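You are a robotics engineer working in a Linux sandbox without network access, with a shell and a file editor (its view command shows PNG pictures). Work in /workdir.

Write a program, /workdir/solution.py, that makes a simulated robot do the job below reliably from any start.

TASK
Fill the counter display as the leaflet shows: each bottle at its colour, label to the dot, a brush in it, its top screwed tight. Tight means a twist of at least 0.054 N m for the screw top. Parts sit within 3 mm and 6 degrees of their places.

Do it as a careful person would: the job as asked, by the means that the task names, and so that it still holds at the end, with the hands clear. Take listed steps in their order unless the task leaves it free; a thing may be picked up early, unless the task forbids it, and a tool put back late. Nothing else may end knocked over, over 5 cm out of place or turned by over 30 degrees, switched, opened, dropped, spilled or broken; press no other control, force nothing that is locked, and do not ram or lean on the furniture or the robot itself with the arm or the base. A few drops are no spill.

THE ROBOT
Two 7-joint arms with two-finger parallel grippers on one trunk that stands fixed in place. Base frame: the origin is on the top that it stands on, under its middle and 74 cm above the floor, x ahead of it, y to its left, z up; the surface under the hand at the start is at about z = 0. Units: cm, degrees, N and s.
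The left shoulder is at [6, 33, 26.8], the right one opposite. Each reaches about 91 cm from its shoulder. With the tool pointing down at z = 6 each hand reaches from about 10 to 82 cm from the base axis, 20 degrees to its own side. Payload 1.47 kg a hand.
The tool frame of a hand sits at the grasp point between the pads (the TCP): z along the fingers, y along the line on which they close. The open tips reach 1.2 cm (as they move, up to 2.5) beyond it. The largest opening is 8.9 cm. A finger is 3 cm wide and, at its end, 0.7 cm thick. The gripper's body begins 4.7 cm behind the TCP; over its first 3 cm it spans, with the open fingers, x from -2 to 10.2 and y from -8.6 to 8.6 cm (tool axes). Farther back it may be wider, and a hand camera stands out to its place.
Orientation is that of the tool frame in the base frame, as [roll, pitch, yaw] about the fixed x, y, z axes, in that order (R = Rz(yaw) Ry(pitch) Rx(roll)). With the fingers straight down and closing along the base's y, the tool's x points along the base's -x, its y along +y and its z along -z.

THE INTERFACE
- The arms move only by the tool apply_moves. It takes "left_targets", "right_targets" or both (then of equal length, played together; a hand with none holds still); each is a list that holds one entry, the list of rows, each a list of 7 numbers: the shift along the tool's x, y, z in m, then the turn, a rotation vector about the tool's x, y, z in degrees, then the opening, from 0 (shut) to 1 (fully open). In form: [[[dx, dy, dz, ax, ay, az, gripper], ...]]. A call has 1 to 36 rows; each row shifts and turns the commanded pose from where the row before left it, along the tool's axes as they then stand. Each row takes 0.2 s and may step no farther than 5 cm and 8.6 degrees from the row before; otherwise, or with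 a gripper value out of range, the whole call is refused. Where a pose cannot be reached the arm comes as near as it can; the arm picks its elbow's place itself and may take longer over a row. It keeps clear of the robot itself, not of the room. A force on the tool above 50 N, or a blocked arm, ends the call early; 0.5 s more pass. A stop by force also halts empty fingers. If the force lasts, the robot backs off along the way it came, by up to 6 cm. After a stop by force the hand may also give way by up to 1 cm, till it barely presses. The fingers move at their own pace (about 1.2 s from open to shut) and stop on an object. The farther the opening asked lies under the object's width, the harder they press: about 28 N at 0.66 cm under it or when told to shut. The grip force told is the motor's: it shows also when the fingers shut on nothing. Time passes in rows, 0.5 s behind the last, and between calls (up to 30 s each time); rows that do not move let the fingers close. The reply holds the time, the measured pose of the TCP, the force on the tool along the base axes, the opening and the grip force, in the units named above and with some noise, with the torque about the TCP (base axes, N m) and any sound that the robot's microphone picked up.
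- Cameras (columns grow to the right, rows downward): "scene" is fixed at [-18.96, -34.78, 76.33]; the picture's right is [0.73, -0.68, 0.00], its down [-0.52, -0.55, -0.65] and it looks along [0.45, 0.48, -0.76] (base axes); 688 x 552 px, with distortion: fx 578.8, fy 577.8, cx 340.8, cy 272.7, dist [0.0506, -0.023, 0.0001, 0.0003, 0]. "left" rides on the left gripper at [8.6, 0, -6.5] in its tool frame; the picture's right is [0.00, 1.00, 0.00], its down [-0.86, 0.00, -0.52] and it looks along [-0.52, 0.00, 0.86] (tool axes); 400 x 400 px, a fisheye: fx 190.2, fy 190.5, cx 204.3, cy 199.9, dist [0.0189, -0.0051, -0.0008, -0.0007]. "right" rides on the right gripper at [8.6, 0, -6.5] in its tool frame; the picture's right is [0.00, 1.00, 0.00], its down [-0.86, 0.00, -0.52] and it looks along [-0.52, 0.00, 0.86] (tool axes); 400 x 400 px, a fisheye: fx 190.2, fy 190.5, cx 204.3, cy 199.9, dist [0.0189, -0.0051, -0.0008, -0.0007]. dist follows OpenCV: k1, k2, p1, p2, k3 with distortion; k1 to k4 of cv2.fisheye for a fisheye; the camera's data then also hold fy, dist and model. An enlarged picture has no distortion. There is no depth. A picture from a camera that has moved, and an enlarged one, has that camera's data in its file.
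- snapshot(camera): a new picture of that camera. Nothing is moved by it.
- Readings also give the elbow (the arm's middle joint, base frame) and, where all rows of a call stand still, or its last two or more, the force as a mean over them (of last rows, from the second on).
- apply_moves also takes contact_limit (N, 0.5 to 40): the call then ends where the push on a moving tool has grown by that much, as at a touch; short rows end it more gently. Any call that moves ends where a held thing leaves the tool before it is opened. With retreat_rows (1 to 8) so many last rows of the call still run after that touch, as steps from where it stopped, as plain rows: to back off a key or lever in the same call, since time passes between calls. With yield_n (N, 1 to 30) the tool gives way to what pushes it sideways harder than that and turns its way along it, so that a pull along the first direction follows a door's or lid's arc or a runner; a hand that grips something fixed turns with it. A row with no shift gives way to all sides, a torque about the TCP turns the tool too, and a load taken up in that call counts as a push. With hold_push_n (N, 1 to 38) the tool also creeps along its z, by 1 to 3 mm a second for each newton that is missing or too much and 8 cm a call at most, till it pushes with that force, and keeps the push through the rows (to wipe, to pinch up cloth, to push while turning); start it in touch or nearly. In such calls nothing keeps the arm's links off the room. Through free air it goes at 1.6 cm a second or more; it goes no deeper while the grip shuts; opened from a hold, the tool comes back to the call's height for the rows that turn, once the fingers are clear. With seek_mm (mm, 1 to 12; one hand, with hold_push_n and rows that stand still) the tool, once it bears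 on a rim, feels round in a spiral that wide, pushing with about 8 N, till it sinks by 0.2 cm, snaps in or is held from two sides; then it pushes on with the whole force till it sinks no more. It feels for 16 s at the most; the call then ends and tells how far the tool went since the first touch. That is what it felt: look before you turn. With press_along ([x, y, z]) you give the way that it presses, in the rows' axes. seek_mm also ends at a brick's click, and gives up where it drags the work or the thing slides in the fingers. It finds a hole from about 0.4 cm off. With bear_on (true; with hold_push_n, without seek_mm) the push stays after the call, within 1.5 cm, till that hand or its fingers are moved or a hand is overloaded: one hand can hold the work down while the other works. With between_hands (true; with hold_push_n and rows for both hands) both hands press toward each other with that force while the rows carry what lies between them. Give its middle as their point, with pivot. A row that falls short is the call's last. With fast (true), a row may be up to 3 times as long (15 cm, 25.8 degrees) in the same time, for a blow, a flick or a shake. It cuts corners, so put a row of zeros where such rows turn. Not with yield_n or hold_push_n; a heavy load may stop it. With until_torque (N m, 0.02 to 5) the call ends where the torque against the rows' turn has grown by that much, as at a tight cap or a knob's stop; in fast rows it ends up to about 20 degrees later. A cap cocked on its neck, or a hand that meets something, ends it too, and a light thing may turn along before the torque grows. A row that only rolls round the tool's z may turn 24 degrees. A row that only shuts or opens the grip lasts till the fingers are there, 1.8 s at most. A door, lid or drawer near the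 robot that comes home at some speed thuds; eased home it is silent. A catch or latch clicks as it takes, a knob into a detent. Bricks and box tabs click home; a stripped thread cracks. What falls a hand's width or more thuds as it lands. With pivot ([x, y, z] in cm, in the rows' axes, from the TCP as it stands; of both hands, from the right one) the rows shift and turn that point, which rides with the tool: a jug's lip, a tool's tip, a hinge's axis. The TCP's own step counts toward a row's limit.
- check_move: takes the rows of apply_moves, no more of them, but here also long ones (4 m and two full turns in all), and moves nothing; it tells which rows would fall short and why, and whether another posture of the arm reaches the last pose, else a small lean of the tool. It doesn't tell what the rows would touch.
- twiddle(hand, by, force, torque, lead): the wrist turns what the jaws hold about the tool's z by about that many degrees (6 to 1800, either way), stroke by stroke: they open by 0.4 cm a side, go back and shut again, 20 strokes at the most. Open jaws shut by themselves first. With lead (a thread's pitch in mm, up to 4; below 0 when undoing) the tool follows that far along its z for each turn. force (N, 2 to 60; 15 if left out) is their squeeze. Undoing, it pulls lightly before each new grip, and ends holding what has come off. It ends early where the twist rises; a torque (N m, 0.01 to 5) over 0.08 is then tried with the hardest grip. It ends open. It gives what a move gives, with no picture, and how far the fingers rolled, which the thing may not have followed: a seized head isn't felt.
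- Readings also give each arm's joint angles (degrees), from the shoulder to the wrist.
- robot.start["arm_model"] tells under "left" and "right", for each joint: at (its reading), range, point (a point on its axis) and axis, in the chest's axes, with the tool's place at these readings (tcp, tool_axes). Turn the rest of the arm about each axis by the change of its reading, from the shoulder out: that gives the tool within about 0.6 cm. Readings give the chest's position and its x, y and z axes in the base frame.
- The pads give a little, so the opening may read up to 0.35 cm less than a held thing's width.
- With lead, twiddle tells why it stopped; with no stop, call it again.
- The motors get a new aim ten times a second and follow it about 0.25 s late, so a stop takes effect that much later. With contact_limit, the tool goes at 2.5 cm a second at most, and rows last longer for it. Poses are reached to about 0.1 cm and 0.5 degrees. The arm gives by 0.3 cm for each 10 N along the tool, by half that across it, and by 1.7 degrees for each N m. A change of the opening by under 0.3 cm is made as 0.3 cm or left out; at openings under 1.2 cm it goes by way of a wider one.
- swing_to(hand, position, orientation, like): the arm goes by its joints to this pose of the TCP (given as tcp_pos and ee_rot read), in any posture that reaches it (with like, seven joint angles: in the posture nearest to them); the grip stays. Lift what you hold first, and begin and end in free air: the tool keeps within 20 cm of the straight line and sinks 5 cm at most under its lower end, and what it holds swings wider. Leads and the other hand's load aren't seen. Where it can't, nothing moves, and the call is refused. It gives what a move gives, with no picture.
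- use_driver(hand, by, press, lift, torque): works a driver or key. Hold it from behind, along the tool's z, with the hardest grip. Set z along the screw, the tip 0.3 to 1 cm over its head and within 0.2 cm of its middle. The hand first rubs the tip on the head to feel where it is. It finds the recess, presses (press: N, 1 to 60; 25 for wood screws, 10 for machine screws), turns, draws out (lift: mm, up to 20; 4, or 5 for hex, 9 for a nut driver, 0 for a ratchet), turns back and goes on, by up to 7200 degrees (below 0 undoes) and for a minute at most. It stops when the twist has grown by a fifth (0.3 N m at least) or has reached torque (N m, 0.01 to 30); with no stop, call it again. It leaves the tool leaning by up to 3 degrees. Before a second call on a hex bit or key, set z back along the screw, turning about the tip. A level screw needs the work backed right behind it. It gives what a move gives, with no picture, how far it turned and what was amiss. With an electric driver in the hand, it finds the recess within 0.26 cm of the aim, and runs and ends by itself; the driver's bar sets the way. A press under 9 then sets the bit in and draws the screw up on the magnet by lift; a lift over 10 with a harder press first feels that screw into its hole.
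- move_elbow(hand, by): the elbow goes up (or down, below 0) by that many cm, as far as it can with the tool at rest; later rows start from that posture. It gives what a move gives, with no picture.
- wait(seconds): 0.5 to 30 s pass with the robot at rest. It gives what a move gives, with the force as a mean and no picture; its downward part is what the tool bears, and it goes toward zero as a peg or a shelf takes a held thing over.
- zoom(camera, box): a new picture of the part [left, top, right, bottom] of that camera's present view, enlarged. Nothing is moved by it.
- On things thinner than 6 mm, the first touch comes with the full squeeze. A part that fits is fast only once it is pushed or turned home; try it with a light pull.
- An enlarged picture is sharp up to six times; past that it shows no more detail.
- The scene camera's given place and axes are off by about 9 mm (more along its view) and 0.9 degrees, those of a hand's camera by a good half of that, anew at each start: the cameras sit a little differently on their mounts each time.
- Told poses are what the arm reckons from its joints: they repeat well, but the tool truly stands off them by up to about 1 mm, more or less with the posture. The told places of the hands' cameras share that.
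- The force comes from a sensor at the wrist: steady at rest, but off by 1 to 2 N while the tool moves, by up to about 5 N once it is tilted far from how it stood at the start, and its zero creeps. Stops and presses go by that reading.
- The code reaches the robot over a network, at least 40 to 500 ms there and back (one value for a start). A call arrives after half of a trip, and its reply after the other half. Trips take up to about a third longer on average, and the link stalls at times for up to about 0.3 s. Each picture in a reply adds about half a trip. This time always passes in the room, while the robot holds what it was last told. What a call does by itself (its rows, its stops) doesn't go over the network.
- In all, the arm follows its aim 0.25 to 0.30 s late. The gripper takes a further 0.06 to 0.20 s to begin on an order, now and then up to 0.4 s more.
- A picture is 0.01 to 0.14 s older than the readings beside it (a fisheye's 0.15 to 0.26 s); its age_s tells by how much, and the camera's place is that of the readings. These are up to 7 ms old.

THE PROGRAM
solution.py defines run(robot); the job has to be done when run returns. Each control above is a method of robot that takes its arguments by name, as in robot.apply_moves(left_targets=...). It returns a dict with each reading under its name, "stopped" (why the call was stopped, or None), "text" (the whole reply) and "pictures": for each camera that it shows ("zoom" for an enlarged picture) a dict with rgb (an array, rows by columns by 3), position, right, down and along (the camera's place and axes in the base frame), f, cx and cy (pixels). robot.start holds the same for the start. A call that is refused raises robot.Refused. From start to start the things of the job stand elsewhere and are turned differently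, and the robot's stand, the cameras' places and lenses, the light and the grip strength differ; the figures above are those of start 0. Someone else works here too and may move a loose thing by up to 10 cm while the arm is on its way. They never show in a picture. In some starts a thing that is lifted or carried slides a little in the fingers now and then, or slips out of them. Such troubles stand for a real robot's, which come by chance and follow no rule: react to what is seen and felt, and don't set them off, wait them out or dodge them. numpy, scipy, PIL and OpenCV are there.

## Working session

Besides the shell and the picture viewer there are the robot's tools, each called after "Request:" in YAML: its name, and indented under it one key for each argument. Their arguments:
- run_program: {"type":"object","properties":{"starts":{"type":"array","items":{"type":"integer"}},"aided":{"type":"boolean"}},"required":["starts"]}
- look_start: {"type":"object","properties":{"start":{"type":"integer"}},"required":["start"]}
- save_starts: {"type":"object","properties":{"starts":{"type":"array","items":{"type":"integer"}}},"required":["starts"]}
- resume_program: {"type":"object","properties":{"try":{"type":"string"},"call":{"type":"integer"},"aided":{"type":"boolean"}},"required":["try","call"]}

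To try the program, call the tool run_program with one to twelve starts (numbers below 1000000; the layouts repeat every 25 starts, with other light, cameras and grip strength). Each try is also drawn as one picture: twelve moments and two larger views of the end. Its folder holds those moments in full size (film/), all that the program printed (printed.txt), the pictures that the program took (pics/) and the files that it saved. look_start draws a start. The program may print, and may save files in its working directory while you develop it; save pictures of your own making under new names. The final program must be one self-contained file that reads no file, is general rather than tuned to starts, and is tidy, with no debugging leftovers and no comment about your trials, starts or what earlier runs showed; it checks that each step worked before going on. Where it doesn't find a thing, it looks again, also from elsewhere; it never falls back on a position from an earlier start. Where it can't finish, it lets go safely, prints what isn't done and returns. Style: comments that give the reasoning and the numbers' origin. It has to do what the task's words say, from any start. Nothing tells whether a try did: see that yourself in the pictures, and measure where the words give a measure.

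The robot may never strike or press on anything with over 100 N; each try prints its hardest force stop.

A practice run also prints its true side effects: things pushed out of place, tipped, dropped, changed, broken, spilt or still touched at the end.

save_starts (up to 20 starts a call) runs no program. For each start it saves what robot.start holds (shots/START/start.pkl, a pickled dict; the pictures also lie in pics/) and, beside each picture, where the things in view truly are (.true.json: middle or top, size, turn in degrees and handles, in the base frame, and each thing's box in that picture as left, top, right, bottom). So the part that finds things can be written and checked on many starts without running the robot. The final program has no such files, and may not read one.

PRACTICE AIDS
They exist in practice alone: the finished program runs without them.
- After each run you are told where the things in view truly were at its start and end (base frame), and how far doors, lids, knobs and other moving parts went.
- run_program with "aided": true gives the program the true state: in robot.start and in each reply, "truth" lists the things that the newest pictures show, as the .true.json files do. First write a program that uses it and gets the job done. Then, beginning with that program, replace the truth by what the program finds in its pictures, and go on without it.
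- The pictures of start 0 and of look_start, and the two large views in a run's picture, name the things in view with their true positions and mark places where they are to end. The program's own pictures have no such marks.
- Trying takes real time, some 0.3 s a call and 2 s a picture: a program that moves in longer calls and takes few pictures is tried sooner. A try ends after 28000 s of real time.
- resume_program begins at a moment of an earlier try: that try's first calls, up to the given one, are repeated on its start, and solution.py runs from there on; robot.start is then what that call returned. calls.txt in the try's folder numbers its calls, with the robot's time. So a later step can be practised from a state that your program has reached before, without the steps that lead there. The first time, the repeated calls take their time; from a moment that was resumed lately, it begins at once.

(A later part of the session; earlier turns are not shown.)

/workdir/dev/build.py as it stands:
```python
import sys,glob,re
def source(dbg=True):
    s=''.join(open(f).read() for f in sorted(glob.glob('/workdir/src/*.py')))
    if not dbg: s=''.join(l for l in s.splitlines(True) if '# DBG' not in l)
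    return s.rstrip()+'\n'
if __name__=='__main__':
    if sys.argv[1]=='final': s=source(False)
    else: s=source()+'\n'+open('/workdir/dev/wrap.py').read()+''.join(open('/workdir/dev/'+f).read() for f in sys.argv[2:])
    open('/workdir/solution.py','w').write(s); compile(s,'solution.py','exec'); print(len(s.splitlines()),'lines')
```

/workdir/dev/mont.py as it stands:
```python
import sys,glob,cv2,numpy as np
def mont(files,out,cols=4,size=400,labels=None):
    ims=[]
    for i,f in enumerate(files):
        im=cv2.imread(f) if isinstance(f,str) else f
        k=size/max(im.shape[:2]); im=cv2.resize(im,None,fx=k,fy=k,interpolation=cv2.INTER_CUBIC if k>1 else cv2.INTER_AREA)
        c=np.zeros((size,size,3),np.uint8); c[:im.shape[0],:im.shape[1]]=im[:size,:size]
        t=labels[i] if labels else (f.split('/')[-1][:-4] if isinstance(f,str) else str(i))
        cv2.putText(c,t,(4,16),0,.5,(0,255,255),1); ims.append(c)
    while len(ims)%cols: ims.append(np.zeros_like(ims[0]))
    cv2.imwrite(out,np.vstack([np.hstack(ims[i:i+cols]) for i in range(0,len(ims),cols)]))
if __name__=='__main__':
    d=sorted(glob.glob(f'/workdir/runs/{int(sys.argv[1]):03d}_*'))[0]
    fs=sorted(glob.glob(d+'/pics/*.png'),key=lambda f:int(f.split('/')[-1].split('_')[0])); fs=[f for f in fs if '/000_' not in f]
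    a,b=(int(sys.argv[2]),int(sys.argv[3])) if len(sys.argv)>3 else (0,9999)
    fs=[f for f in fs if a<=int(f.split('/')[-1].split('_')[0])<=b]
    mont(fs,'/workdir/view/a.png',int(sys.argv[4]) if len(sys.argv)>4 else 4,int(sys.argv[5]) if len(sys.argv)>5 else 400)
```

```bash
cd /workdir/src; cat 90_job.py
```

```text
# ======================================================================================
# Finding the things, at first and again
# ======================================================================================

# The leaflet's steps in their order, and how many things each of them takes.
STEPS = {"bottle": 6, "brush": 6, "top": 6, "card": 1}


class Finder:
    def __init__(self, room, mover, eyes):
        self.room, self.mover, self.eyes = room, mover, eyes

    def lacks(self, *kinds):
        return any(len(self.room.all(kind)) < STEPS[kind] for kind in kinds)

    def look_round(self):
        """Find the display, learn the cameras on it, and map the table on both sides."""
        room, eyes = self.room, self.eyes
        for hand in room.hands:
            hand.move(hand.aim.raised(max(33 - hand.aim.p[2], 0)), rest=0)
            eyes.add(hand.snapshot())
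        display = eyes.find_display()
        for hand in sorted(room.hands, key=self.mover.cost_of):
            display = eyes.learn_camera(hand, display)
            side = np.sign(hand.arm.shoulder[1])
            for x, y in ((46, 8), (46, 32), (42, 54), (22, 38)):
                eyes.overview(x, display.p[1] + side * y, hands=[hand])
            eyes.overview(12, side * 14, hands=[hand])
        room.things = [Thing("display", display)]
        table = TableMap(eyes.survey)
        self.find_blocks(table)
        room.furniture.carve(eyes.survey, room.things)
        self.find_small_things(table)
        room.furniture.carve(eyes.survey, room.things)

    def find_blocks(self, table, kinds=("rack", "rest"), near=None):
        """Find the rack with its brushes and the rest with its card, or note that they moved."""
        for kind in kinds:
            known = self.room.all(kind)
            others = [thing for thing in self.room.things
                      if thing not in known and thing.base not in known]
            pose = table.find_block(kind, others, near, 15)
            if pose is not None and known:
                if abs(wrap(pose.yaw - known[0].pose.yaw)) > 90:
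                    pose = pose @ upright((0, 0, 0), 180)
                self.room.shift(known[0], pose)
            elif pose is not None:
                block = Thing(kind, pose)
                rider, seats = ("brush", RACK_HOLES) if kind == "rack" else ("card", [CARD_SEAT])
                self.room.things += [block] + [Thing(rider, pose @ Pose(p), block) for p in seats]

    def find_at(self, spot, reach=2.0):
        """Look closely at a spot. Tells if a thing was there that wasn't known."""
        thing = self.eyes.examine(spot, reach)
        if thing is None or not self.lacks(thing.kind) or any(
                norm(thing.middle - other.middle) < 1.5 for other in self.room.things):
            return False
        dbg("found", thing.kind, thing.middle, thing.pose.R[2, 2], truth_of(thing.kind, thing.middle))  # DBG
        self.room.things.append(thing)
        return True

    def find_small_things(self, table, near=None, most_misses=8):
        spots = table.spots(self.room.things)
        dbg("spots", np.array([score for score, _ in spots[:18]]))  # DBG
        for _, spot in spots:
            if not self.lacks("bottle", "brush", "top") or most_misses == 0:
                break
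            is_near = near is None or norm((spot - near)[:2]) < 16
            if is_near and all(norm((thing.middle - spot)[:2]) > 2.2 for thing in self.room.things):
                most_misses -= not self.find_at(spot)

    def find_on_blocks(self, near=None):
        """What has dropped may lie on the display or the rack, where the map doesn't show it."""
        spots = [block.middle + x * block.pose.R[:, 0]
                 for kind, xs in (("display", (-12, -4, 4, 12)), ("rack", (-2, 2)))
                 for block in self.room.all(kind) for x in xs]
        for spot in spots:
            if self.lacks("bottle", "brush", "top") and (near is None or norm(spot - near) < 25):
                self.find_at(spot, 6.0)

    def map_again(self, near=None):
        """A new map, about a place or of the whole table."""
        self.eyes.survey = []
        if near is None:
            middle = self.room.all("display")[0].middle[1]
            places = [(x, middle + y) for y in range(-42, 43, 21) for x in (14, 30, 46)]
        else:
            x, y = np.clip(near[0], 14, 36), near[1]
            places = [(x - 6, y - 14), (x + 10, y - 10), (x, y), (x + 10, y + 10), (x - 6, y + 14)]
        for x, y in places:
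            self.eyes.overview(x, y)
        self.room.furniture.carve(self.eyes.survey, self.room.things)
        return TableMap(self.eyes.survey)

    def search_table(self):
        table = self.map_again()
        self.find_blocks(table, [kind for kind in ("rack", "rest") if not self.room.all(kind)])
        self.find_small_things(table, most_misses=4)
        self.find_on_blocks()
        self.find_small_things(table, most_misses=12)

    def find_again(self, thing, near):
        """A thing may have been moved by 10 cm, or have dropped from the hand."""
        if thing.kind == "display":
            self.room.shift(thing, self.eyes.find_display(thing.pose))
            return
        if thing.kind == "card":
            self.map_again(near)
            self.eyes.examine_card(thing, near)
            if thing.is_fallen_card:
                return
        if thing.base is not None and thing.home is None:
            block, before = thing.base, thing.base.pose
            thing.has_stayed = self.eyes.is_in_seat(thing)
            if thing.has_stayed:
                return
            self.find_blocks(self.map_again(block.middle), [block.kind], block.pose.p)
            if before.gap(block.pose)[0] > 0.5 or thing.kind == "card":
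                return
        self.room.things.remove(thing)
        if not self.find_at(near, 4.0):
            self.find_small_things(self.map_again(near), near, most_misses=3)
            self.find_on_blocks(near)
        again = self.room.things[-1]
        if again.kind == thing.kind and norm(again.middle - thing.middle) < 0.5:
            again.has_stayed, again.troubles = True, thing.troubles


# ======================================================================================
# The job
# ======================================================================================

class Job:
    def __init__(self, robot):
        self.link = Link(robot)
        self.room = Room([Hand(self.link, side) for side in ("left", "right")])
        self.mover = Mover(self.room)
        self.eyes = Eyes(self.room, self.mover)
        self.finder = Finder(self.room, self.mover, self.eyes)
        self.worker = Worker(self.room, self.mover, self.eyes)

    def done(self, kind):
        return [thing for thing in self.room.all(kind)
                if thing.home is not None and (kind != "top" or thing.is_tight)]

    def pocket_for(self, thing):
        """A bottle goes by its colour; brushes and tops go into the next open bottle."""
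        others = self.room.all(thing.kind)
        free = sorted(set(range(len(POCKETS))) - {other.home for other in others})
        if thing.kind != "bottle":
            if _S.get("few"): free = [k for k in free if k in {b.home for b in self.room.all("bottle")}]  # DBG
            return free[0]
        loose = [bottle for bottle in others if bottle.home is None]
        dots = vec(*[np.median(self.eyes.dot_colours[k], axis=0) for k in free])
        _, best = linear_sum_assignment(norm(vec(*[b.colour for b in loose])[:, None] - dots))
        return free[best[loose.index(thing)]]

    def bring(self, thing):
        """One move of a thing: into the display if that can be done, else to a free place."""
        k = self.pocket_for(thing)
        hand = next((hand for hand in self.room.hands if hand.load is thing), None)
        if hand is None and thing.is_fallen_card:
            return self.take_up(thing)
        if hand is None:
            self.eyes.study(thing)
            planner = Planner(self.room, self.mover, thing, seat_of(thing.kind, k))
            plan = planner.best_take()
            # A push is for what has no grasp even at a second look, or has failed five times.
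            is_stuck = thing.troubles > 0 if plan is None else thing.troubles % 6 == 5
            sweep = is_stuck and thing.base is None and planner.best_sweep()
            if sweep:
                dbg("SWEEP", thing.kind, thing.middle, sweep[0].side, sweep[2].p, sweep[3].p)  # DBG
                return self.worker.sweep(thing, *sweep)
            if plan is None:    # more pictures may show more room, or the thing as it really is
                self.finder.map_again(thing.middle)
                raise Missing(thing, thing.middle)
            hand, posture, grasp = plan
            dbg("TAKE", thing.kind, k, thing.middle, hand.side, "lean", np.degrees(np.arccos(-grasp.R[2, 2] * 0.9999999)), posture.round())  # DBG
            self.worker.take(thing, hand, posture, grasp)
            if hand.load is None:
                return None
        planner = Planner(self.room, self.mover, thing, seat_of(thing.kind, k))
        plans = list(itertools.product(LIMITS, planner.goals()))
        # What didn't get home may sit askew in the fingers; it is better taken anew.
        for limit, goal in sorted(plans, key=lambda plan: hand.has_missed and plan[1] == "home"):
            plan = planner.best_put(hand, hand.grasp, goal, limit + 0.4)
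            if plan: dbg("PUT", goal, limit, plan[1].p, plan[0].round())  # DBG
            if plan and goal == "home":
                return self.worker.insert(hand, *plan, k)
            if plan:
                return self.worker.set_down(hand, *plan)
        plan = thing.kind == "card" and planner.best_hand_over(hand)
        if plan:
            dbg("HAND OVER", plan[0].round(), plan[1].p, plan[2].round())  # DBG
            return self.worker.hand_over(hand, *plan)
        self.put_back(hand)
        raise Trouble(f"there is no way on for the {thing.kind}")

    def take_up(self, card):
        """A fallen card is pinched where an edge is raised; else an edge is raised first."""
        planner = Planner(self.room, self.mover, card, SLOT)
        plan = planner.best_scoop()
        if plan:
            dbg("SCOOP", plan[0].side, plan[1].round(), plan[2], plan[4].p, "pitch", np.degrees(np.arcsin(-plan[3][1].R[2, 2])), "steeper", (card.pose @ plan[4]).gap(plan[3][1])[1])  # DBG
            return self.worker.scoop(card, *plan)
        plan = planner.best_drag()
        if plan:
            dbg("DRAG", plan[0].side, plan[1].round(), plan[2].p, plan[3].p, plan[2].R[2, 2])  # DBG
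            return self.worker.drag(card, *plan)
        raise Missing(card, card.middle)

    def put_back(self, hand):
        """Set a load down where it was taken from."""
        planner, place = Planner(self.room, self.mover, hand.load, None), hand.load.pose
        _, posture = planner.reach_to_put(hand, hand.grasp, place, "back")
        if posture is None:
            raise Trouble(f"there is no way back for the {hand.load.kind}")
        self.worker.set_down(hand, posture, place)

    def tighten(self, top):
        plan = Planner(self.room, self.mover, top, seat_of("top", top.home)).best_screwing()
        if plan is None:
            raise Trouble("no hand can turn a top")
        dbg("TIGHTEN", plan[0].side, plan[1].round(), np.degrees(np.arcsin(plan[3].R[0, 2])))  # DBG
        self.worker.tighten(top, *plan)

    def next_thing(self, kind):
        """What a hand holds; else the nearest thing, leaving those that gave trouble for last."""
        here = (self.mover.working or self.room.hands[0]).pose.p
        held = [hand.load for hand in self.room.hands if hand.load is not None]
        waiting = held or [thing for thing in self.room.all(kind) if thing not in self.done(kind)]
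        return min(waiting, default=None, key=lambda thing: (
            thing.troubles, thing.home is None, norm(thing.middle - here)))

    def step(self, kind):
        """One of the leaflet's steps. After any trouble it looks again and plans anew."""
        missing, searches, troubles = None, 0, 0
        for _ in range(70):
            thing, count = self.next_thing(kind), len(self.done(kind))
            if count == STEPS[kind]:
                return
            if troubles > 12 or (thing is None and searches > 2):
                break
            try:
                if missing is not None:
                    missing, lost = None, missing
                    self.finder.find_again(lost.thing, lost.near)
                elif thing is None or (self.finder.lacks(kind) and searches == 0):
                    searches += 1
                    self.finder.search_table()
                elif thing.home is not None:
                    self.tighten(thing)
                else:
                    self.bring(thing)
            except SETBACKS as trouble:
                if not isinstance(trouble, Trouble): dbg("GLITCH", _tb.format_exc())  # DBG
                dbg("TROUBLE", trouble); dump(self, "trouble")  # DBG
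                missing = trouble if isinstance(trouble, Missing) else None
                troubles += 1
                if thing is not None:
                    thing.troubles += 1
            if len(self.done(kind)) > count:
                dbg("DONE", kind, count + 1, truth_of(kind, thing.middle))  # DBG
                searches = troubles = 0
                for hand in self.room.hands:
                    hand.failed_postures = []
        raise Trouble(f"a {kind} can't be found or brought to its place")

    def do(self):
        for tries_left in (2, 1, 0):
            try:
                self.finder.look_round()
                break
            except SETBACKS:
                dbg("TROUBLE", _sys.exc_info()[1])  # DBG
                self.eyes.forget()
                if not tries_left:
                    raise
        dump(self, "seen")  # DBG
        for kind in STEPS:
            self.step(kind)

    def withdraw(self):
        """Set down what is still held, and take both arms up and away from the table."""
        for hand in self.room.hands:
            with contextlib.suppress(*SETBACKS):
                if hand.load is not None:
                    self.put_back(hand)
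        for hand in sorted(self.room.hands, key=self.mover.cost_of):
            with contextlib.suppress(*SETBACKS):
                self.mover.park(hand, vec(60, 0, 0))


def run(robot):
    job = Job(robot)
    try:
        job.do()
        print("The display is filled.")
    except SETBACKS as trouble:
        left = [f"{count - len(job.done(kind))} x {kind}" for kind, count in STEPS.items()
                if len(job.done(kind)) < count]
        print(f"Not done: {', '.join(left)}, as {trouble}.")
    job.withdraw()
```

```bash
cd /workdir/dev; cat env.py; cat pics.py; grep -n "read_marks\|is_oriented\|\.marks" ../src/*.py; cat wrap.py | head -120
```

```text
import sys,glob,pickle,time
sys.path.insert(0,'/workdir/dev')
import build
from mont import mont
exec(compile(build.source(),'sol','exec'))
def dbg(*a,**k): pass
np.set_printoptions(precision=2,suppress=True,linewidth=200)
def rpose(r,h): return Pose(r[h+'_tcp_pos'],Rotation.from_euler('xyz',r[h+'_ee_rot'],degrees=True).as_matrix())
def rundirs(n): return sorted(glob.glob(f'/workdir/runs/{n:03d}_*'),key=lambda d:int(d.split('start')[-1]))
class Run:
    def __init__(s,d):
        s.d=d; s.n=int(d.split('start')[-1]); P=pickle.load(open(d+'/log.pkl','rb')); s.log=P['log']; s.start=P['start']; s.mounts={}
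        for h,(p,t) in P['mounts'].items(): m=s.mounts[h]=Mount(); m.place,m.twist=p,t
        s.files=sorted([f for f in glob.glob(d+'/pics/*.png') if '/000_' not in f],key=lambda f:int(f.split('/')[-1].split('_')[0]))[-len(s.log):]
    def pic(s,i):
        e=s.log[i]; p=Picture(dict(e['data'],rgb=cv2.imread(s.files[i])[:,:,::-1].copy()),Pose(*e['tool']),s.mounts[e['side']]); p.e=e; p.n=i; return p
    def truth(s):
        out=[]
        for e in s.log:
            for t in e['truth'] or []:
                if not any(o['name']==t['name'] and norm(vec(*o['centre'])-t['centre'])<.8 for o in out): out.append(t)
        return out
def runs(*ns): return [Run(d) for n in ns for d in rundirs(n)]
def dump(*a): pass
def truth_of(*a): pass
def load_state(run,name):
    d=run.d if hasattr(run,'d') else run; S=pickle.load(open(sorted(glob.glob(f'{d}/state_{name}*.pkl'))[0],'rb')); st=pickle.load(open(d+'/log.pkl','rb'))['start']
    class R: start=dict(st,**S['readings'],pictures={'left':None,'right':None}); Refused=KeyError
    job=Job(R); room=job.room
    for t in S['things']:
        th=Thing(t['kind'],Pose(*t['pose'])); th.home,th.marks,th.colour=t['home'],t['marks'],t['colour']; room.things.append(th)
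    for t,th in zip(S['things'],room.things): th.base=None if t['base'] is None else room.things[t['base']]
    for h,H in zip(S['hands'],room.hands):
        H.load=None if h['load'] is None else room.things[h['load']]; H.hold=h['hold'] and Pose(*h['hold']); H.grasp=H.hold and H.hold.inverse(); H.asked=h['asked']; H.failed_postures=h['failed']; H.mount.place,H.mount.twist=h['mount']
        if H.side==S['working']: job.mover.working=H
    room.sides=S['sides']; job.eyes.dot_colours=S['dots']
    if S['field'] is not None: room.furniture.field=S['field'].astype(float)
    return job
_S={}
from env import *
# pics.py RUN START t0 t1 [filter tag] [cols] [size]
r=Run(f'/workdir/runs/{int(sys.argv[1]):03d}_start{sys.argv[2]}'); tag=sys.argv[5] if len(sys.argv)>5 else ''
I=[i for i,e in enumerate(r.log) if float(sys.argv[3])<=e['t']<=float(sys.argv[4]) and (not tag or e['tag'] in tag.split(',') or e['up'] in tag.split(','))]
mont([r.files[i] for i in I][:30],'/workdir/view/a.png',int(sys.argv[6]) if len(sys.argv)>6 else 5,int(sys.argv[7]) if len(sys.argv)>7 else 280,['%d %d %s'%(i,r.log[i]['t'],r.log[i]['tag'] if r.log[i]['tag']!='close_up' else r.log[i]['up']) for i in I])
../src/15_things.py:58:        self.marks = np.full({"bottle": 4, "top": 2}.get(kind, 1), np.nan)
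../src/15_things.py:61:    def is_oriented(self):
../src/15_things.py:62:        return self.marks[0] >= 1 or not np.isnan(self.marks[1:]).any()
../src/66_close.py:220:def read_marks(view, thing):
../src/66_close.py:229:            thing.marks[k] = np.fmax(thing.marks[k], measure(view.picture, face))
../src/66_close.py:230:    best = int(np.nan_to_num(thing.marks, nan=0.5).argmax())
../src/66_close.py:231:    thing.pose, thing.marks = thing.pose @ turns[best], np.roll(thing.marks, -best)
../src/70_eyes.py:183:            read_marks(view, thing)
../src/70_eyes.py:241:            if thing.is_oriented:
../src/70_eyes.py:243:            normals = vec(*[face.R[:, 2] for face in faces(thing)])[np.isnan(thing.marks)]
../src/70_eyes.py:252:            read_marks(self.view(picture, thing), thing)
../src/70_eyes.py:253:            dbg("marks", thing.kind, thing.marks)  # DBG
../src/80_plan.py:155:        goals = ["home"] if self.thing.is_oriented else []
../src/85_work.py:59:            if read_marks(view, thing):
# ---- development wrapper ----
import pickle as _pk, time as _tm, sys as _sys, traceback as _tb
np.set_printoptions(precision=2,suppress=True,linewidth=250)
_S={'log':[],'t':0,'f':None,'truth':None,'link':None}
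def dbg(*a):
    if _S['f'] is None: _S['f']=open('trace.txt','w')
    print('%.0f'%_S['t'],*[round(float(x),2) if isinstance(x,(float,np.floating)) else x for x in a],file=_S['f'],flush=True)
_call=Link.call
def _logged(self,control,**a):
    _S['link']=self; q0=control=='swing_to' and self.readings[a['hand']+'_joint angles']
    try: r=_call(self,control,**a)
    except Trouble as e:
        h=a.get('hand'); dbg('REFUSED',control,e,h and np.array(a.get('like',[])),h and self.readings[h+'_joint angles'],h and self.readings[('left' if h=='right' else 'right')+'_joint angles']); raise
    _S['t']=self.readings['time']; _S['n']=_S.get('n',0)+1
    if control=='swing_to':
        _S.setdefault('swings',[]).append(dict(t=_S['t'],hand=a['hand'],q0=q0,like=a['like'],q1=r[a['hand']+'_joint angles'],oq=r[('left' if a['hand']=='right' else 'right')+'_joint angles'],stopped=r['stopped']))
        if r['stopped'] and 'force' in r['stopped']: dbg('CRASH',_S['swings'][-1],r[a['hand']+'_wrist_force'])
    if r.get('truth') is not None: _S['truth']=r['truth']
    odd=[l for l in r['text'].split('\n') if not l.startswith(('left_','right_','chest','time','left joints','right joints','head pan','stops so far')) and 'changed by as much' not in l]
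    odd=[l[:200] for l in odd]
    if odd and control not in('snapshot','zoom'): dbg('  TEXT',control,odd)
    if control in('snapshot','zoom'): _S['data']={k:v for k,v in list(r['pictures'].values())[0].items() if k!='rgb'}
    return r
Link.call=_logged
def _wrap_pic(name):
    f=getattr(Hand,name)
    def g(self,*a):
        p=f(self,*a)
        if p is not None:
            p.n=len(_S['log']); fr=_sys._getframe(1)
            _S['log'].append(dict(tag=fr.f_code.co_name,up=fr.f_back.f_code.co_name,side=self.side,data=_S['data'],tool=(p.tool.p,p.tool.R),truth=_S['truth'],t=_S['t'],args=a,q=self.posture,oq=np.array(self.link.readings[('left' if self.side=='right' else 'right')+'_joint angles']),w=self.opening,load=self.load and (self.load.kind,self.hold.p,self.hold.R),call=_S['n']))
            _S.setdefault('mounts',{})[self.side]=self.mount
        return p
    setattr(Hand,name,g)
_wrap_pic('snapshot'); _wrap_pic('zoom')
def _finish(main):
    def run(robot):
        t0=_tm.time(); _S['start']={k:v for k,v in robot.start.items() if k!='pictures'}
        try: main(robot)
        except Exception: dbg(_tb.format_exc()); print(_tb.format_exc()[-600:])
        _pk.dump(dict(swings=_S.get('swings'),log=_S['log'],start=_S['start'],mounts={s:(m.place,m.twist) for s,m in _S.get('mounts',{}).items()}),open('log.pkl','wb')); dbg('END real',_tm.time()-t0,'cpu',_tm.process_time())
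    return run
if 'run' in globals(): run=_finish(run)
def _state(job):
    def P(p): return p and (p.p,p.R)
    T=job.room.things
    return dict(things=[dict(kind=t.kind,pose=P(t.pose),base=T.index(t.base) if t.base in T else None,home=t.home,marks=t.marks,colour=t.colour) for t in T],
      hands=[dict(side=h.side,load=T.index(h.load) if h.load in T else None,hold=P(h.hold),asked=h.asked,failed=list(h.failed_postures),mount=(h.mount.place,h.mount.twist)) for h in job.room.hands],
      readings={k:v for k,v in job.link.readings.items() if k not in('pictures','truth')},sides=job.room.sides,field=job.room.furniture.field.astype(np.float16),working=job.mover.working and job.mover.working.side,dots=job.eyes.dot_colours)
def dump(job,name):
    _S['k']=_S.get('k',0)+1
    if _S['k']<12: _pk.dump(_state(job),open('state_%s_%d.pkl'%(name,_S['t']),'wb'))
def truth_of(kind,near):
    N={'bottle':'square bottle','brush':'bottle brush insert','top':'screw top','card':'header card','display':'counter display'}
    T=[t for t in _S['truth'] or [] if t['name']==N[kind]]
    t=min(T,key=lambda t:norm(vec(*t['centre'])-near),default=None)
    return t and (vec(*t['centre'])-near,t['yaw'],t['tilt'])
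```

```bash
cd /workdir/src; cat 85_work.py
```

```text
# ======================================================================================
# Taking and putting
# ======================================================================================

# Where a thing's foot sits in the display, and how high above that it would meet the rim
# which it has to pass: a pocket's, a neck's, a brush's head or the slot's.
SEAT_HEIGHTS = {"bottle": 1.2, "brush": 1.9, "top": 5.5}
RIMS = {"bottle": 1.0, "brush": 4.2, "top": 1.6, "card": DISPLAY_TOP - SLOT[2]}
SLIDE = 1.0     # room for a load that has slid down in the fingers

# The task asks for 0.054 N m, and the torque reads to 0.015. The thread runs freely for
# nearly two turns; then its twist rises to 0.1 within 25 degrees, where it bottoms out.
SNUG, TIGHT = 0.03, 0.075
FREE_THREAD, LEAD = 690.0, 0.25     # degrees, and cm for each turn


def seat_of(kind, k):
    return SLOT if kind == "card" else vec(*POCKETS[k][:2], SEAT_HEIGHTS[kind])


def tries(spread, pitch, count):
    """Shifts along two axes, the likeliest first for errors of this spread."""
    steps = pitch * np.arange(-8, 9)
    shifts = grid(steps, steps).reshape(-1, 2)
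    return shifts[np.argsort(norm(shifts / spread), kind="stable")[:count]]


class Worker:
    def __init__(self, room, mover, eyes):
        self.room, self.mover, self.eyes = room, mover, eyes

    def grasp(self, hand, thing, tool):
        """From over a thing, go down and shut the fingers on it."""
        hand.width, opening = width_in(thing.kind, thing.pose.inverse() @ tool), hand.asked
        hand.move(backed(tool, HOVER - 2), rest=0)
        if hand.move(tool, contact_limit=5) and hand.pose.gap(tool)[0] > 0.3:
            hand.move(backed(tool), rest=0)
            raise Missing(thing, thing.middle)
        # A thing that is held over its edges may turn onto its faces.
        hand.grip(min(WIDTHS[thing.kind], hand.width) - 0.8)
        dbg("gripped", thing.kind, hand.side, hand.opening, tool.local(hand.pose.p))  # DBG
        if hand.is_empty or hand.opening > hand.width + 0.3:
            hand.grip(opening)
            hand.move(backed(tool), rest=0)
            raise Missing(thing, thing.middle)
        # The pads centre the thing between them, but along them it stays where it was.
        hand.grasp = thing.pose.inverse() @ tool
        hand.hold = hand.grasp.inverse().shifted(-tool.local(hand.pose.p) * (1, 0, 1))
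        hand.load, hand.has_missed = thing, False

    def take(self, thing, hand, posture, grasp):
        """Pick a thing up, unless the last look shows it turned otherwise than it seemed."""
        hand.grip(opening_for(thing.kind, thing.pose, grasp))
        self.mover.go(hand, posture, backed(thing.pose @ grasp), thing.middle)
        hand.move(backed(thing.pose @ grasp), rest=0)
        view = self.eyes.view(hand.zoom(*sight_of(thing)), thing)
        try:
            self.eyes.confirm(view, thing)
            if read_marks(view, thing):
                dbg("turned otherwise")  # DBG
                return
            tool = thing.pose @ grasp
            hand.check_reach(backed(tool), tool, lifted(thing.kind, tool))
            self.grasp(hand, thing, tool)
        except Missing:
            hand.failed_postures.append(posture)
            raise
        hand.move(lifted(thing.kind, tool), step=2.5, rest=0)
        hand.zoom(hand.pose.at(hand.hold.at(CORES[thing.kind].mean(axis=0))), 3.5)  # DBG

    def sweep(self, thing, hand, posture, start, end):
        """Push a thing along the table. Where it comes to rest has to be seen afterward."""
        hand.grip(0.0)
        self.mover.go(hand, posture, start.raised(HOVER), thing.middle)
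        hand.move(start.raised(HOVER), rest=0)
        hand.check_reach(start, end)
        if not hand.move(start, step=0.4, contact_limit=4):
            hand.move(end, step=0.4, contact_limit=6)
        near = thing.middle + hand.aim.p - start.p
        hand.move(hand.aim.raised(HOVER), rest=0)
        raise Missing(thing, near)

    def drag(self, card, hand, posture, start, end):
        """Press lightly on a card and slide it along; the tips grip it better than the table."""
        hand.grip(0.0)
        self.mover.go(hand, posture, start.raised(HOVER), card.middle)
        hand.move(start.raised(HOVER), rest=0)
        hand.check_reach(start, end)
        if self.touch_down(hand, start.raised(-0.8), limit=2) > -0.4:
            dbg("drag from", hand.pose.p - start.p, hand.reading("wrist_force"))  # DBG
            hand.press(3, end.p - start.p)
            dbg("drag to", hand.pose.p - end.p, hand.reading("wrist_force"))  # DBG
            hand.move(hand.aim.shifted(1.5 * unit(start.p - end.p) + UP), step=0.3, rest=0)
        hand.move(hand.aim.raised(HOVER), rest=0)
        raise Missing(card, card.middle)

    def scoop(self, card, hand, posture, opening, path, grasp):
        """Pinch a fallen card by a raised edge and swing it up."""
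        over, tool, *up = path
        hand.grip(opening)
        self.mover.go(hand, posture, over, card.middle)
        hand.move(over, rest=0)
        hand.check_reach(tool, *up)
        hand.move(backed(tool, 3.5), rest=0)
        if not hand.move(tool, step=0.4, contact_limit=4):
            hand.zoom(hand.pose.at((0, 0, 2)), 6)  # DBG
            hand.grip(0.0)
        dbg("scooped", hand.opening, tool.local(hand.pose.p), hand.reading("wrist_force"), hand.reading("ft_torque"))  # DBG
        if hand.asked > 0 or hand.opening < CARD_THICKNESS / 2:
            hand.grip(opening)
            hand.move(over, rest=0)
            hand.failed_postures.append(posture)
            raise Missing(card, card.middle)
        hand.load, hand.width = card, CARD_THICKNESS
        hand.grasp, hand.hold = grasp, grasp.inverse()
        card.pose = card.base.pose @ Pose(CARD_SEAT)    # where it goes if it is put back
        hand.move(*up, step=0.8, rest=0)
        dbg("  up", hand.opening, hand.reading("wrist_force")); hand.zoom(hand.pose.at((0, 0, 6)), 9); hand.link.call("snapshot", camera="scene"); dbg("  truth", truth_of("card", (hand.pose @ hand.hold @ CARD_MIDDLE).p))  # DBG

    def hand_over(self, giver, posture, pose, taker_posture, grasp):
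        """Pass the card to the other hand, which takes it by the middle of its top edge."""
        card, seat, taker = giver.load, giver.load.pose, self.room.other(giver)
        tool = pose @ giver.hold @ grasp
        self.mover.go(giver, posture, pose, tool.p)
        giver.move(pose, rest=0)
        taker.grip(opening_for("card", seat, grasp))
        self.mover.travel(taker, taker_posture, backed(tool))
        card.pose = pose @ giver.hold
        try:
            self.grasp(taker, card, tool)
        finally:
            card.pose = seat
        self.let_go(giver, "card")

    @staticmethod
    def let_go(hand, kind):
        hand.load = None
        hand.grip(hand.width + LET_GO[kind])
        hand.aim = hand.pose
        hand.move(backed(hand.aim, 3), step=1.5, rest=0)
        hand.move(backed(hand.aim, HOVER - 3), rest=0)

    def carry(self, hand, posture, place):
        """Bring the load over a place; gives the tool's pose for that place."""
        tool = place @ hand.hold.inverse()
        self.mover.go(hand, posture, tool.raised(DESCENT[hand.load.kind]), tool.p)
        hand.move(tool.raised(DESCENT[hand.load.kind]), rest=0)
        hand.check_reach(tool, backed(tool))
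        hand.zoom(hand.pose.at(hand.hold.at(CORES[hand.load.kind].mean(axis=0))), 3.5)  # DBG
        return tool

    @staticmethod
    def touch_down(hand, tool, rim=0.0, limit=3.0, step=0.18):
        """Go down to just under a pose, slowly from where the load may meet a rim.

        Gives how far over the pose the hand has stopped.
        """
        slow_from = tool.raised(rim + SLIDE)
        if hand.aim.p[2] < slow_from.p[2] + 0.1 or not hand.move(slow_from, step=0.5, rest=0,
                                                                 contact_limit=4):
            hand.move(tool.raised(-0.5), step=step, contact_limit=limit)
        return hand.pose.p[2] - tool.p[2]

    def set_down(self, hand, posture, place):
        thing = hand.load
        height = self.touch_down(hand, self.carry(hand, posture, place))
        dbg("set down", thing.kind, height, hand.reading("wrist_force"))  # DBG
        if height > SLIDE + 0.5:
            hand.move(hand.aim.raised(DESCENT[thing.kind] - height), rest=0)
            hand.failed_postures.append(posture)
            raise Trouble(f"something is in the way of the {thing.kind}")
        thing.pose = place
        self.let_go(hand, thing.kind)

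    def insert(self, hand, posture, place, k):
        """Put the load into the display, which is measured again from right over the place."""
        thing, display = hand.load, self.room.all("display")[0]
        seat = display.pose.inverse() @ place
        self.carry(hand, posture, place)
        self.eyes.measure_display(hand, seat.p)
        place = display.pose @ seat
        over = (place @ hand.hold.inverse()).raised(DESCENT[thing.kind])
        hand.move(over, rest=0)
        try:
            {"bottle": self.sink_in, "brush": self.dip_in, "top": self.cap,
             "card": self.slot_in}[thing.kind](hand, place)
        except Trouble:
            hand.has_missed = True
            hand.move(hand.aim.raised(over.p[2] - hand.aim.p[2]), rest=0)
            raise
        thing.pose, thing.base, thing.home, thing.troubles = place, display, k, 0
        self.let_go(hand, thing.kind)

    def tighten(self, top, hand, posture, place, grasp):
        """Take hold from above of a top that sits on its bottle, and screw it on."""
        display = self.room.all("display")[0]
        seat = display.pose.inverse() @ place
        hand.grip(TOP_WIDTH + LET_GO["top"])
        self.mover.go(hand, posture, backed(place @ grasp), place.p)
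        self.eyes.measure_display(hand, seat.p)
        top.pose = display.pose @ seat
        hand.check_reach(backed(top.pose @ grasp), top.pose @ grasp)
        self.grasp(hand, top, top.pose @ grasp)
        hand.load = None    # the bottle bears it
        wrist = Wrist(hand, self.mover.obstacles(hand, skip=[top]), grasp)
        try:
            has_stopped = wrist.screw()
        finally:
            top.turned += wrist.turned
            wrist.go_back(wrist.angle)  # the way up is known to be free from there
            self.let_go(hand, "top")
        # A twist before the thread's end may come from the hand meeting something. It
        # counts only if a new hold on a top that is well on its way meets it at once.
        top.is_tight = has_stopped and (top.turned > FREE_THREAD
                                        or (top.turned > 360 and wrist.turned < 25))
        if not top.is_tight:
            hand.failed_postures.append(posture)
            raise Trouble("a top doesn't get tight")

    @staticmethod
    def ease_in(hand, deep_enough):
        """Get a load off the rim on which it rests; tells if the tool has sunk to a height.

        A push alone may do that, and a spiral after it would only drag the display.
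        """
        for _ in range(4):
            before = hand.pose.p[2]
            hand.press(8)
            dbg("  pressed", hand.pose.p[2] - deep_enough, hand.reading("wrist_force"))  # DBG
            if before - hand.pose.p[2] < 0.15 or hand.reading("wrist_force")[2] > 5.5:
                break
        if hand.pose.p[2] > deep_enough:
            hand.press(5, seek_mm=5)
            dbg("  sought", hand.pose.p[2] - deep_enough, hand.reading("wrist_force"))  # DBG
        height = hand.pose.p[2]
        hand.press(3)
        return height <= deep_enough

    def sink_in(self, hand, place):
        """A bottle that lands on its pocket's rim has to sink by the pocket's depth."""
        tool = place @ hand.hold.inverse()
        height = self.touch_down(hand, tool, RIMS["bottle"])
        dbg("feel bottle", height)  # DBG
        if height > 0.6 and not self.ease_in(hand, hand.pose.p[2] - 0.55):
            raise Trouble("the bottle doesn't go into its pocket")

    def dip_in(self, hand, place):
        """A brush is too slender to feel round with: where it lands, try a little beside it.

        The grip or a landing may have set it askew, so it is looked at before each try.
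        """
        # Across the pads the brush's place is known better than along them.
        for along, across in tries((1.0, 0.55), 0.25, 19):
            picture = hand.zoom((hand.pose @ hand.hold).at(2 * UP), 3.5)
            hand.hold = locate_held_brush(picture, hand.hold) if picture else hand.hold
            if hand.hold.gap(hand.grasp.inverse())[1] > 6:  # too far from the way that was planned
                hand.grasp = hand.hold.inverse()
                raise Trouble("the brush sits askew in the fingers")
            tool = place @ hand.hold.inverse()
            aim = tool.shifted(along * np.cross(tool.R[:, 1], UP) + across * tool.R[:, 1])
            hand.move(aim.raised(RIMS["brush"] + SLIDE), rest=0)
            height = self.touch_down(hand, aim, RIMS["brush"], step=0.35)
            dbg("feel brush", along, across, height)  # DBG
            if height < 1.2:
                return
            hand.move(aim.raised(RIMS["brush"] + SLIDE), rest=0)
        raise Trouble("the brush doesn't go into the bottle")

    def cap(self, hand, place):
        """Get a top over the brush's head and onto the neck.

        The thread takes hold at once, so that lifting the top then would pull the bottle out.
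        To be sure of each height, a touch on the head first tells how far the top has slid.
        """
        tool = place @ hand.hold.inverse()
        beside = tool.shifted(0.8 * tool.R[:, 1])
        hand.move(beside.raised(HOVER - 1), rest=0)
        slid = self.touch_down(hand, beside.raised(RIMS["top"]))
        if slid < -0.4:
            raise Trouble("the top meets no brush's head")
        tool = tool.raised(slid)
        hand.move(hand.aim.raised(0.5), tool.raised(RIMS["top"] + 0.5))
        self.touch_down(hand, tool, RIMS["top"])
        dbg("feel top", slid, hand.pose.p[2] - tool.p[2])  # DBG
        # Once it is past the head, that guides it onto the neck.
        if not self.ease_in(hand, tool.p[2] + 0.9):
            raise Trouble("the top doesn't go over the brush's head")

    def slot_in(self, hand, place):
        """The slot is only 0.1 cm wider and longer than the card, so one corner goes in first.

        With that corner drawn against the slot's end, the other one just clears the rim.
        """
        rim, half = place.raised(RIMS["card"]), vec(CARD_LENGTH / 2, 0, 0)

        def tool(end, lean, inset, across, depth, yaw=0.0):
            """One corner leads by a lean, so far from its end of the slot and under the rim."""
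            corner = Pose(end * half + (-end * inset, across, -depth),
                          rot("z", yaw) @ rot("y", end * lean))
            return rim @ corner @ Pose(-end * half) @ hand.hold.inverse()

        def corner(end):
            return rim.local((hand.pose @ hand.hold).at(end * half))

        # Touching the display beside the slot tells how the card now sits in the fingers.
        end = np.sign(hand.hold.R[0, 0])
        hand.move(tool(-end, 6, 0, 0.7, -8), rest=0)
        heights = {}
        for each in (-end, end):
            hand.move(tool(each, 6, 0, 0.7, -SLIDE - 0.8), rest=0)
            hand.move(tool(each, 6, 0, 0.7, 1.3), step=0.1, contact_limit=1.5)
            heights[each] = corner(each)[2]
            hand.move(hand.aim.raised(1.0), rest=0)
        droop = np.degrees((heights[1] - heights[-1]) / CARD_LENGTH)
        dbg("card heights", heights, droop)  # DBG
        hand.hold = hand.hold @ Pose((0, 0, -(heights[1] + heights[-1]) / 2), rot("y", droop))

        # The joints stick and slip by as much as the slot's play, so each dab goes where the
        # slot is likeliest after the places that the earlier ones have really met.
        places = np.arange(-0.6, 0.6, 0.01)
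        odds = np.exp(-np.abs(places) / 0.15)
        for _ in range(40):
            across = places[ndimage.gaussian_filter1d(odds, 3).argmax()]
            hand.move(tool(end, 6, 1.5, across, -0.35), rest=0)
            hand.move(tool(end, 6, 1.5, across, 0.5), step=0.08, contact_limit=1.5)
            dbg("corner", across, corner(end))  # DBG
            if corner(end)[2] < -0.3:
                across = corner(end)[1]
                break
            odds[np.abs(places - corner(end)[1]) < 0.04] *= 0.2
            odds[np.abs(places - across) < 0.04] *= 0.8
            hand.move(tool(end, 6, 1.5, across, -0.35), rest=0)
        else:
            raise Trouble("the card's corner doesn't find the slot")
        if not hand.move(tool(end, 6, -1.2, across, 0.5), step=0.08, contact_limit=2):
            raise Trouble("the card's corner doesn't find the slot's end")
        wall = CARD_LENGTH / 2 - end * corner(end)[0]
        dbg("wall", wall, corner(end), hand.reading("wrist_force"))  # DBG
        for press, yaw in ((0.12, 0), (0.2, 0), (0.15, 0.4), (0.15, -0.4), (0.3, 0)):
            hand.move(tool(end, 3.5, wall - press, across, 0.5, yaw), angle=1.0)
            dbg("  pressed", hand.reading("wrist_force"), hand.reading("ft_torque"))  # DBG
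            level = tool(end, 0, wall - press, across, 0.5, yaw)
            for _ in range(6):      # the rub in the slot may stop it more than once on the way
                if not hand.move(level, angle=0.25, contact_limit=3.5):
                    break
            dbg("level", press, yaw, corner(end), corner(-end), hand.reading("wrist_force"), hand.reading("ft_torque"))  # DBG
            if corner(-end)[2] > -0.3:
                continue
            # A card that hugs a wall of the slot may catch on it halfway down.
            for aside in (0.0, 0.06, -0.06, 0.12, -0.12):
                hand.move(tool(end, 0, wall + 0.04, across + aside, 0.6, yaw))
                floor = tool(end, 0, wall + 0.04, across + aside, RIMS["card"], yaw)
                height = self.touch_down(hand, floor, 0, 5, 0.12)
                dbg("card down", aside, height, hand.reading("wrist_force"), hand.reading("ft_torque"))  # DBG
                if height < 0.2:
                    return
                if height > 0.6:    # the other corner rests on the rim after all
                    break
        raise Trouble("the card doesn't go down into the slot")


class Wrist:
    """Turns a hand about a top that it holds from above."""

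    def __init__(self, hand, obstacles, grasp):
        self.hand, self.obstacles = hand, obstacles
        self.down = -UP @ grasp.R   # the top's axis in the tool frame
        self.height = hand.aim.p[2]
        self.angle = 0.0    # where the hand stands, from where it took hold
        self.turned = 0.0   # how far it has turned the top

    def twist(self):
        return float(self.hand.reading("ft_torque")[2])

    def stroke(self, by, rise=0.0):
        return [self.hand.aim.raised(rise) @ Pose(R=turn(angle * self.down))
                for angle in np.linspace(0, by, 2 + int(abs(by) // 120))[0 if rise else 1:]]

    def room(self, way, known=0.0):
        room = max(self.obstacles.free_roll(self.hand.posture, way), known)
        while room > 0 and not self.hand.reaches(*self.stroke(way * room)):
            room -= 15 * (1 + room // 90)
        return max(room, 0)

    def roll(self, by, rise=0.0, angle=None, **how):
        """Only rows that roll about the tool's own axis may be longer than usual."""
        start = self.hand.pose
        try:
            angle = angle or (23.5 if self.down[2] > 0.999 else 8.0)
            return self.hand.move(*self.stroke(by, rise), angle=angle, **how)
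        finally:
            self.angle += by + wrap(rotvec(start.R.T @ self.hand.pose.R) @ self.down - by)

    def go_back(self, by):
        """Open and roll back. Each stroke's push takes the hand a little lower than the top."""
        self.hand.grip(TOP_WIDTH + LET_GO["top"])
        self.roll(-by, self.height - LEAD * self.turned / 360 - self.hand.aim.p[2], rest=4)

    def screw(self):
        """Turn the top stroke by stroke, at last by small steps. Tells if the twist got TIGHT."""
        self.roll(0, rest=4)
        slack, begin, end = self.twist(), 0.0, self.room(1)
        twists = None   # those read after each small step, once a stroke has met resistance
        for _ in range(80):
            if self.turned > FREE_THREAD + 300 or len(twists or []) > 11:
                break
            if end - self.angle < 10:
                end, room = self.angle, self.room(-1, self.angle - begin)
                if room < 25:
                    break
                self.go_back(room)
                slack, begin = self.twist(), self.angle
                dbg("  back", room, slack, self.hand.reading("wrist_force"), self.hand.pose.p[2] - self.height)  # DBG
                self.hand.grip(TOP_WIDTH - 0.8)
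            before = self.angle
            try:
                if twists is None:
                    # A light push follows the thread. The arm runs on for a quarter of a
                    # second after a stop, so it turns slowly.
                    if self.roll(min(end - self.angle, 165), angle=5.0, rest=0, until_torque=0.05,
                                 hold_push_n=3, press_along=self.down.tolist()):
                        twists = [0.0]
                    continue
                self.roll(4.0, rest=3)
            finally:
                self.turned += self.angle - before
            twists.append(self.twist() - slack)
            if np.mean(twists[-2:]) > TIGHT:
                dbg("screw tight", self.turned, np.array(twists))  # DBG
                # The twist has turned the bottle to the end of its play in the pocket.
                self.roll(-4.0)
                return True
            if len(twists) > 5 and max(twists[-3:]) < SNUG:
                dbg("screw false alarm", self.turned, np.array(twists))  # DBG
                twists = None
        dbg("screw fails", self.turned, np.array(twists or []))  # DBG
        return False
```

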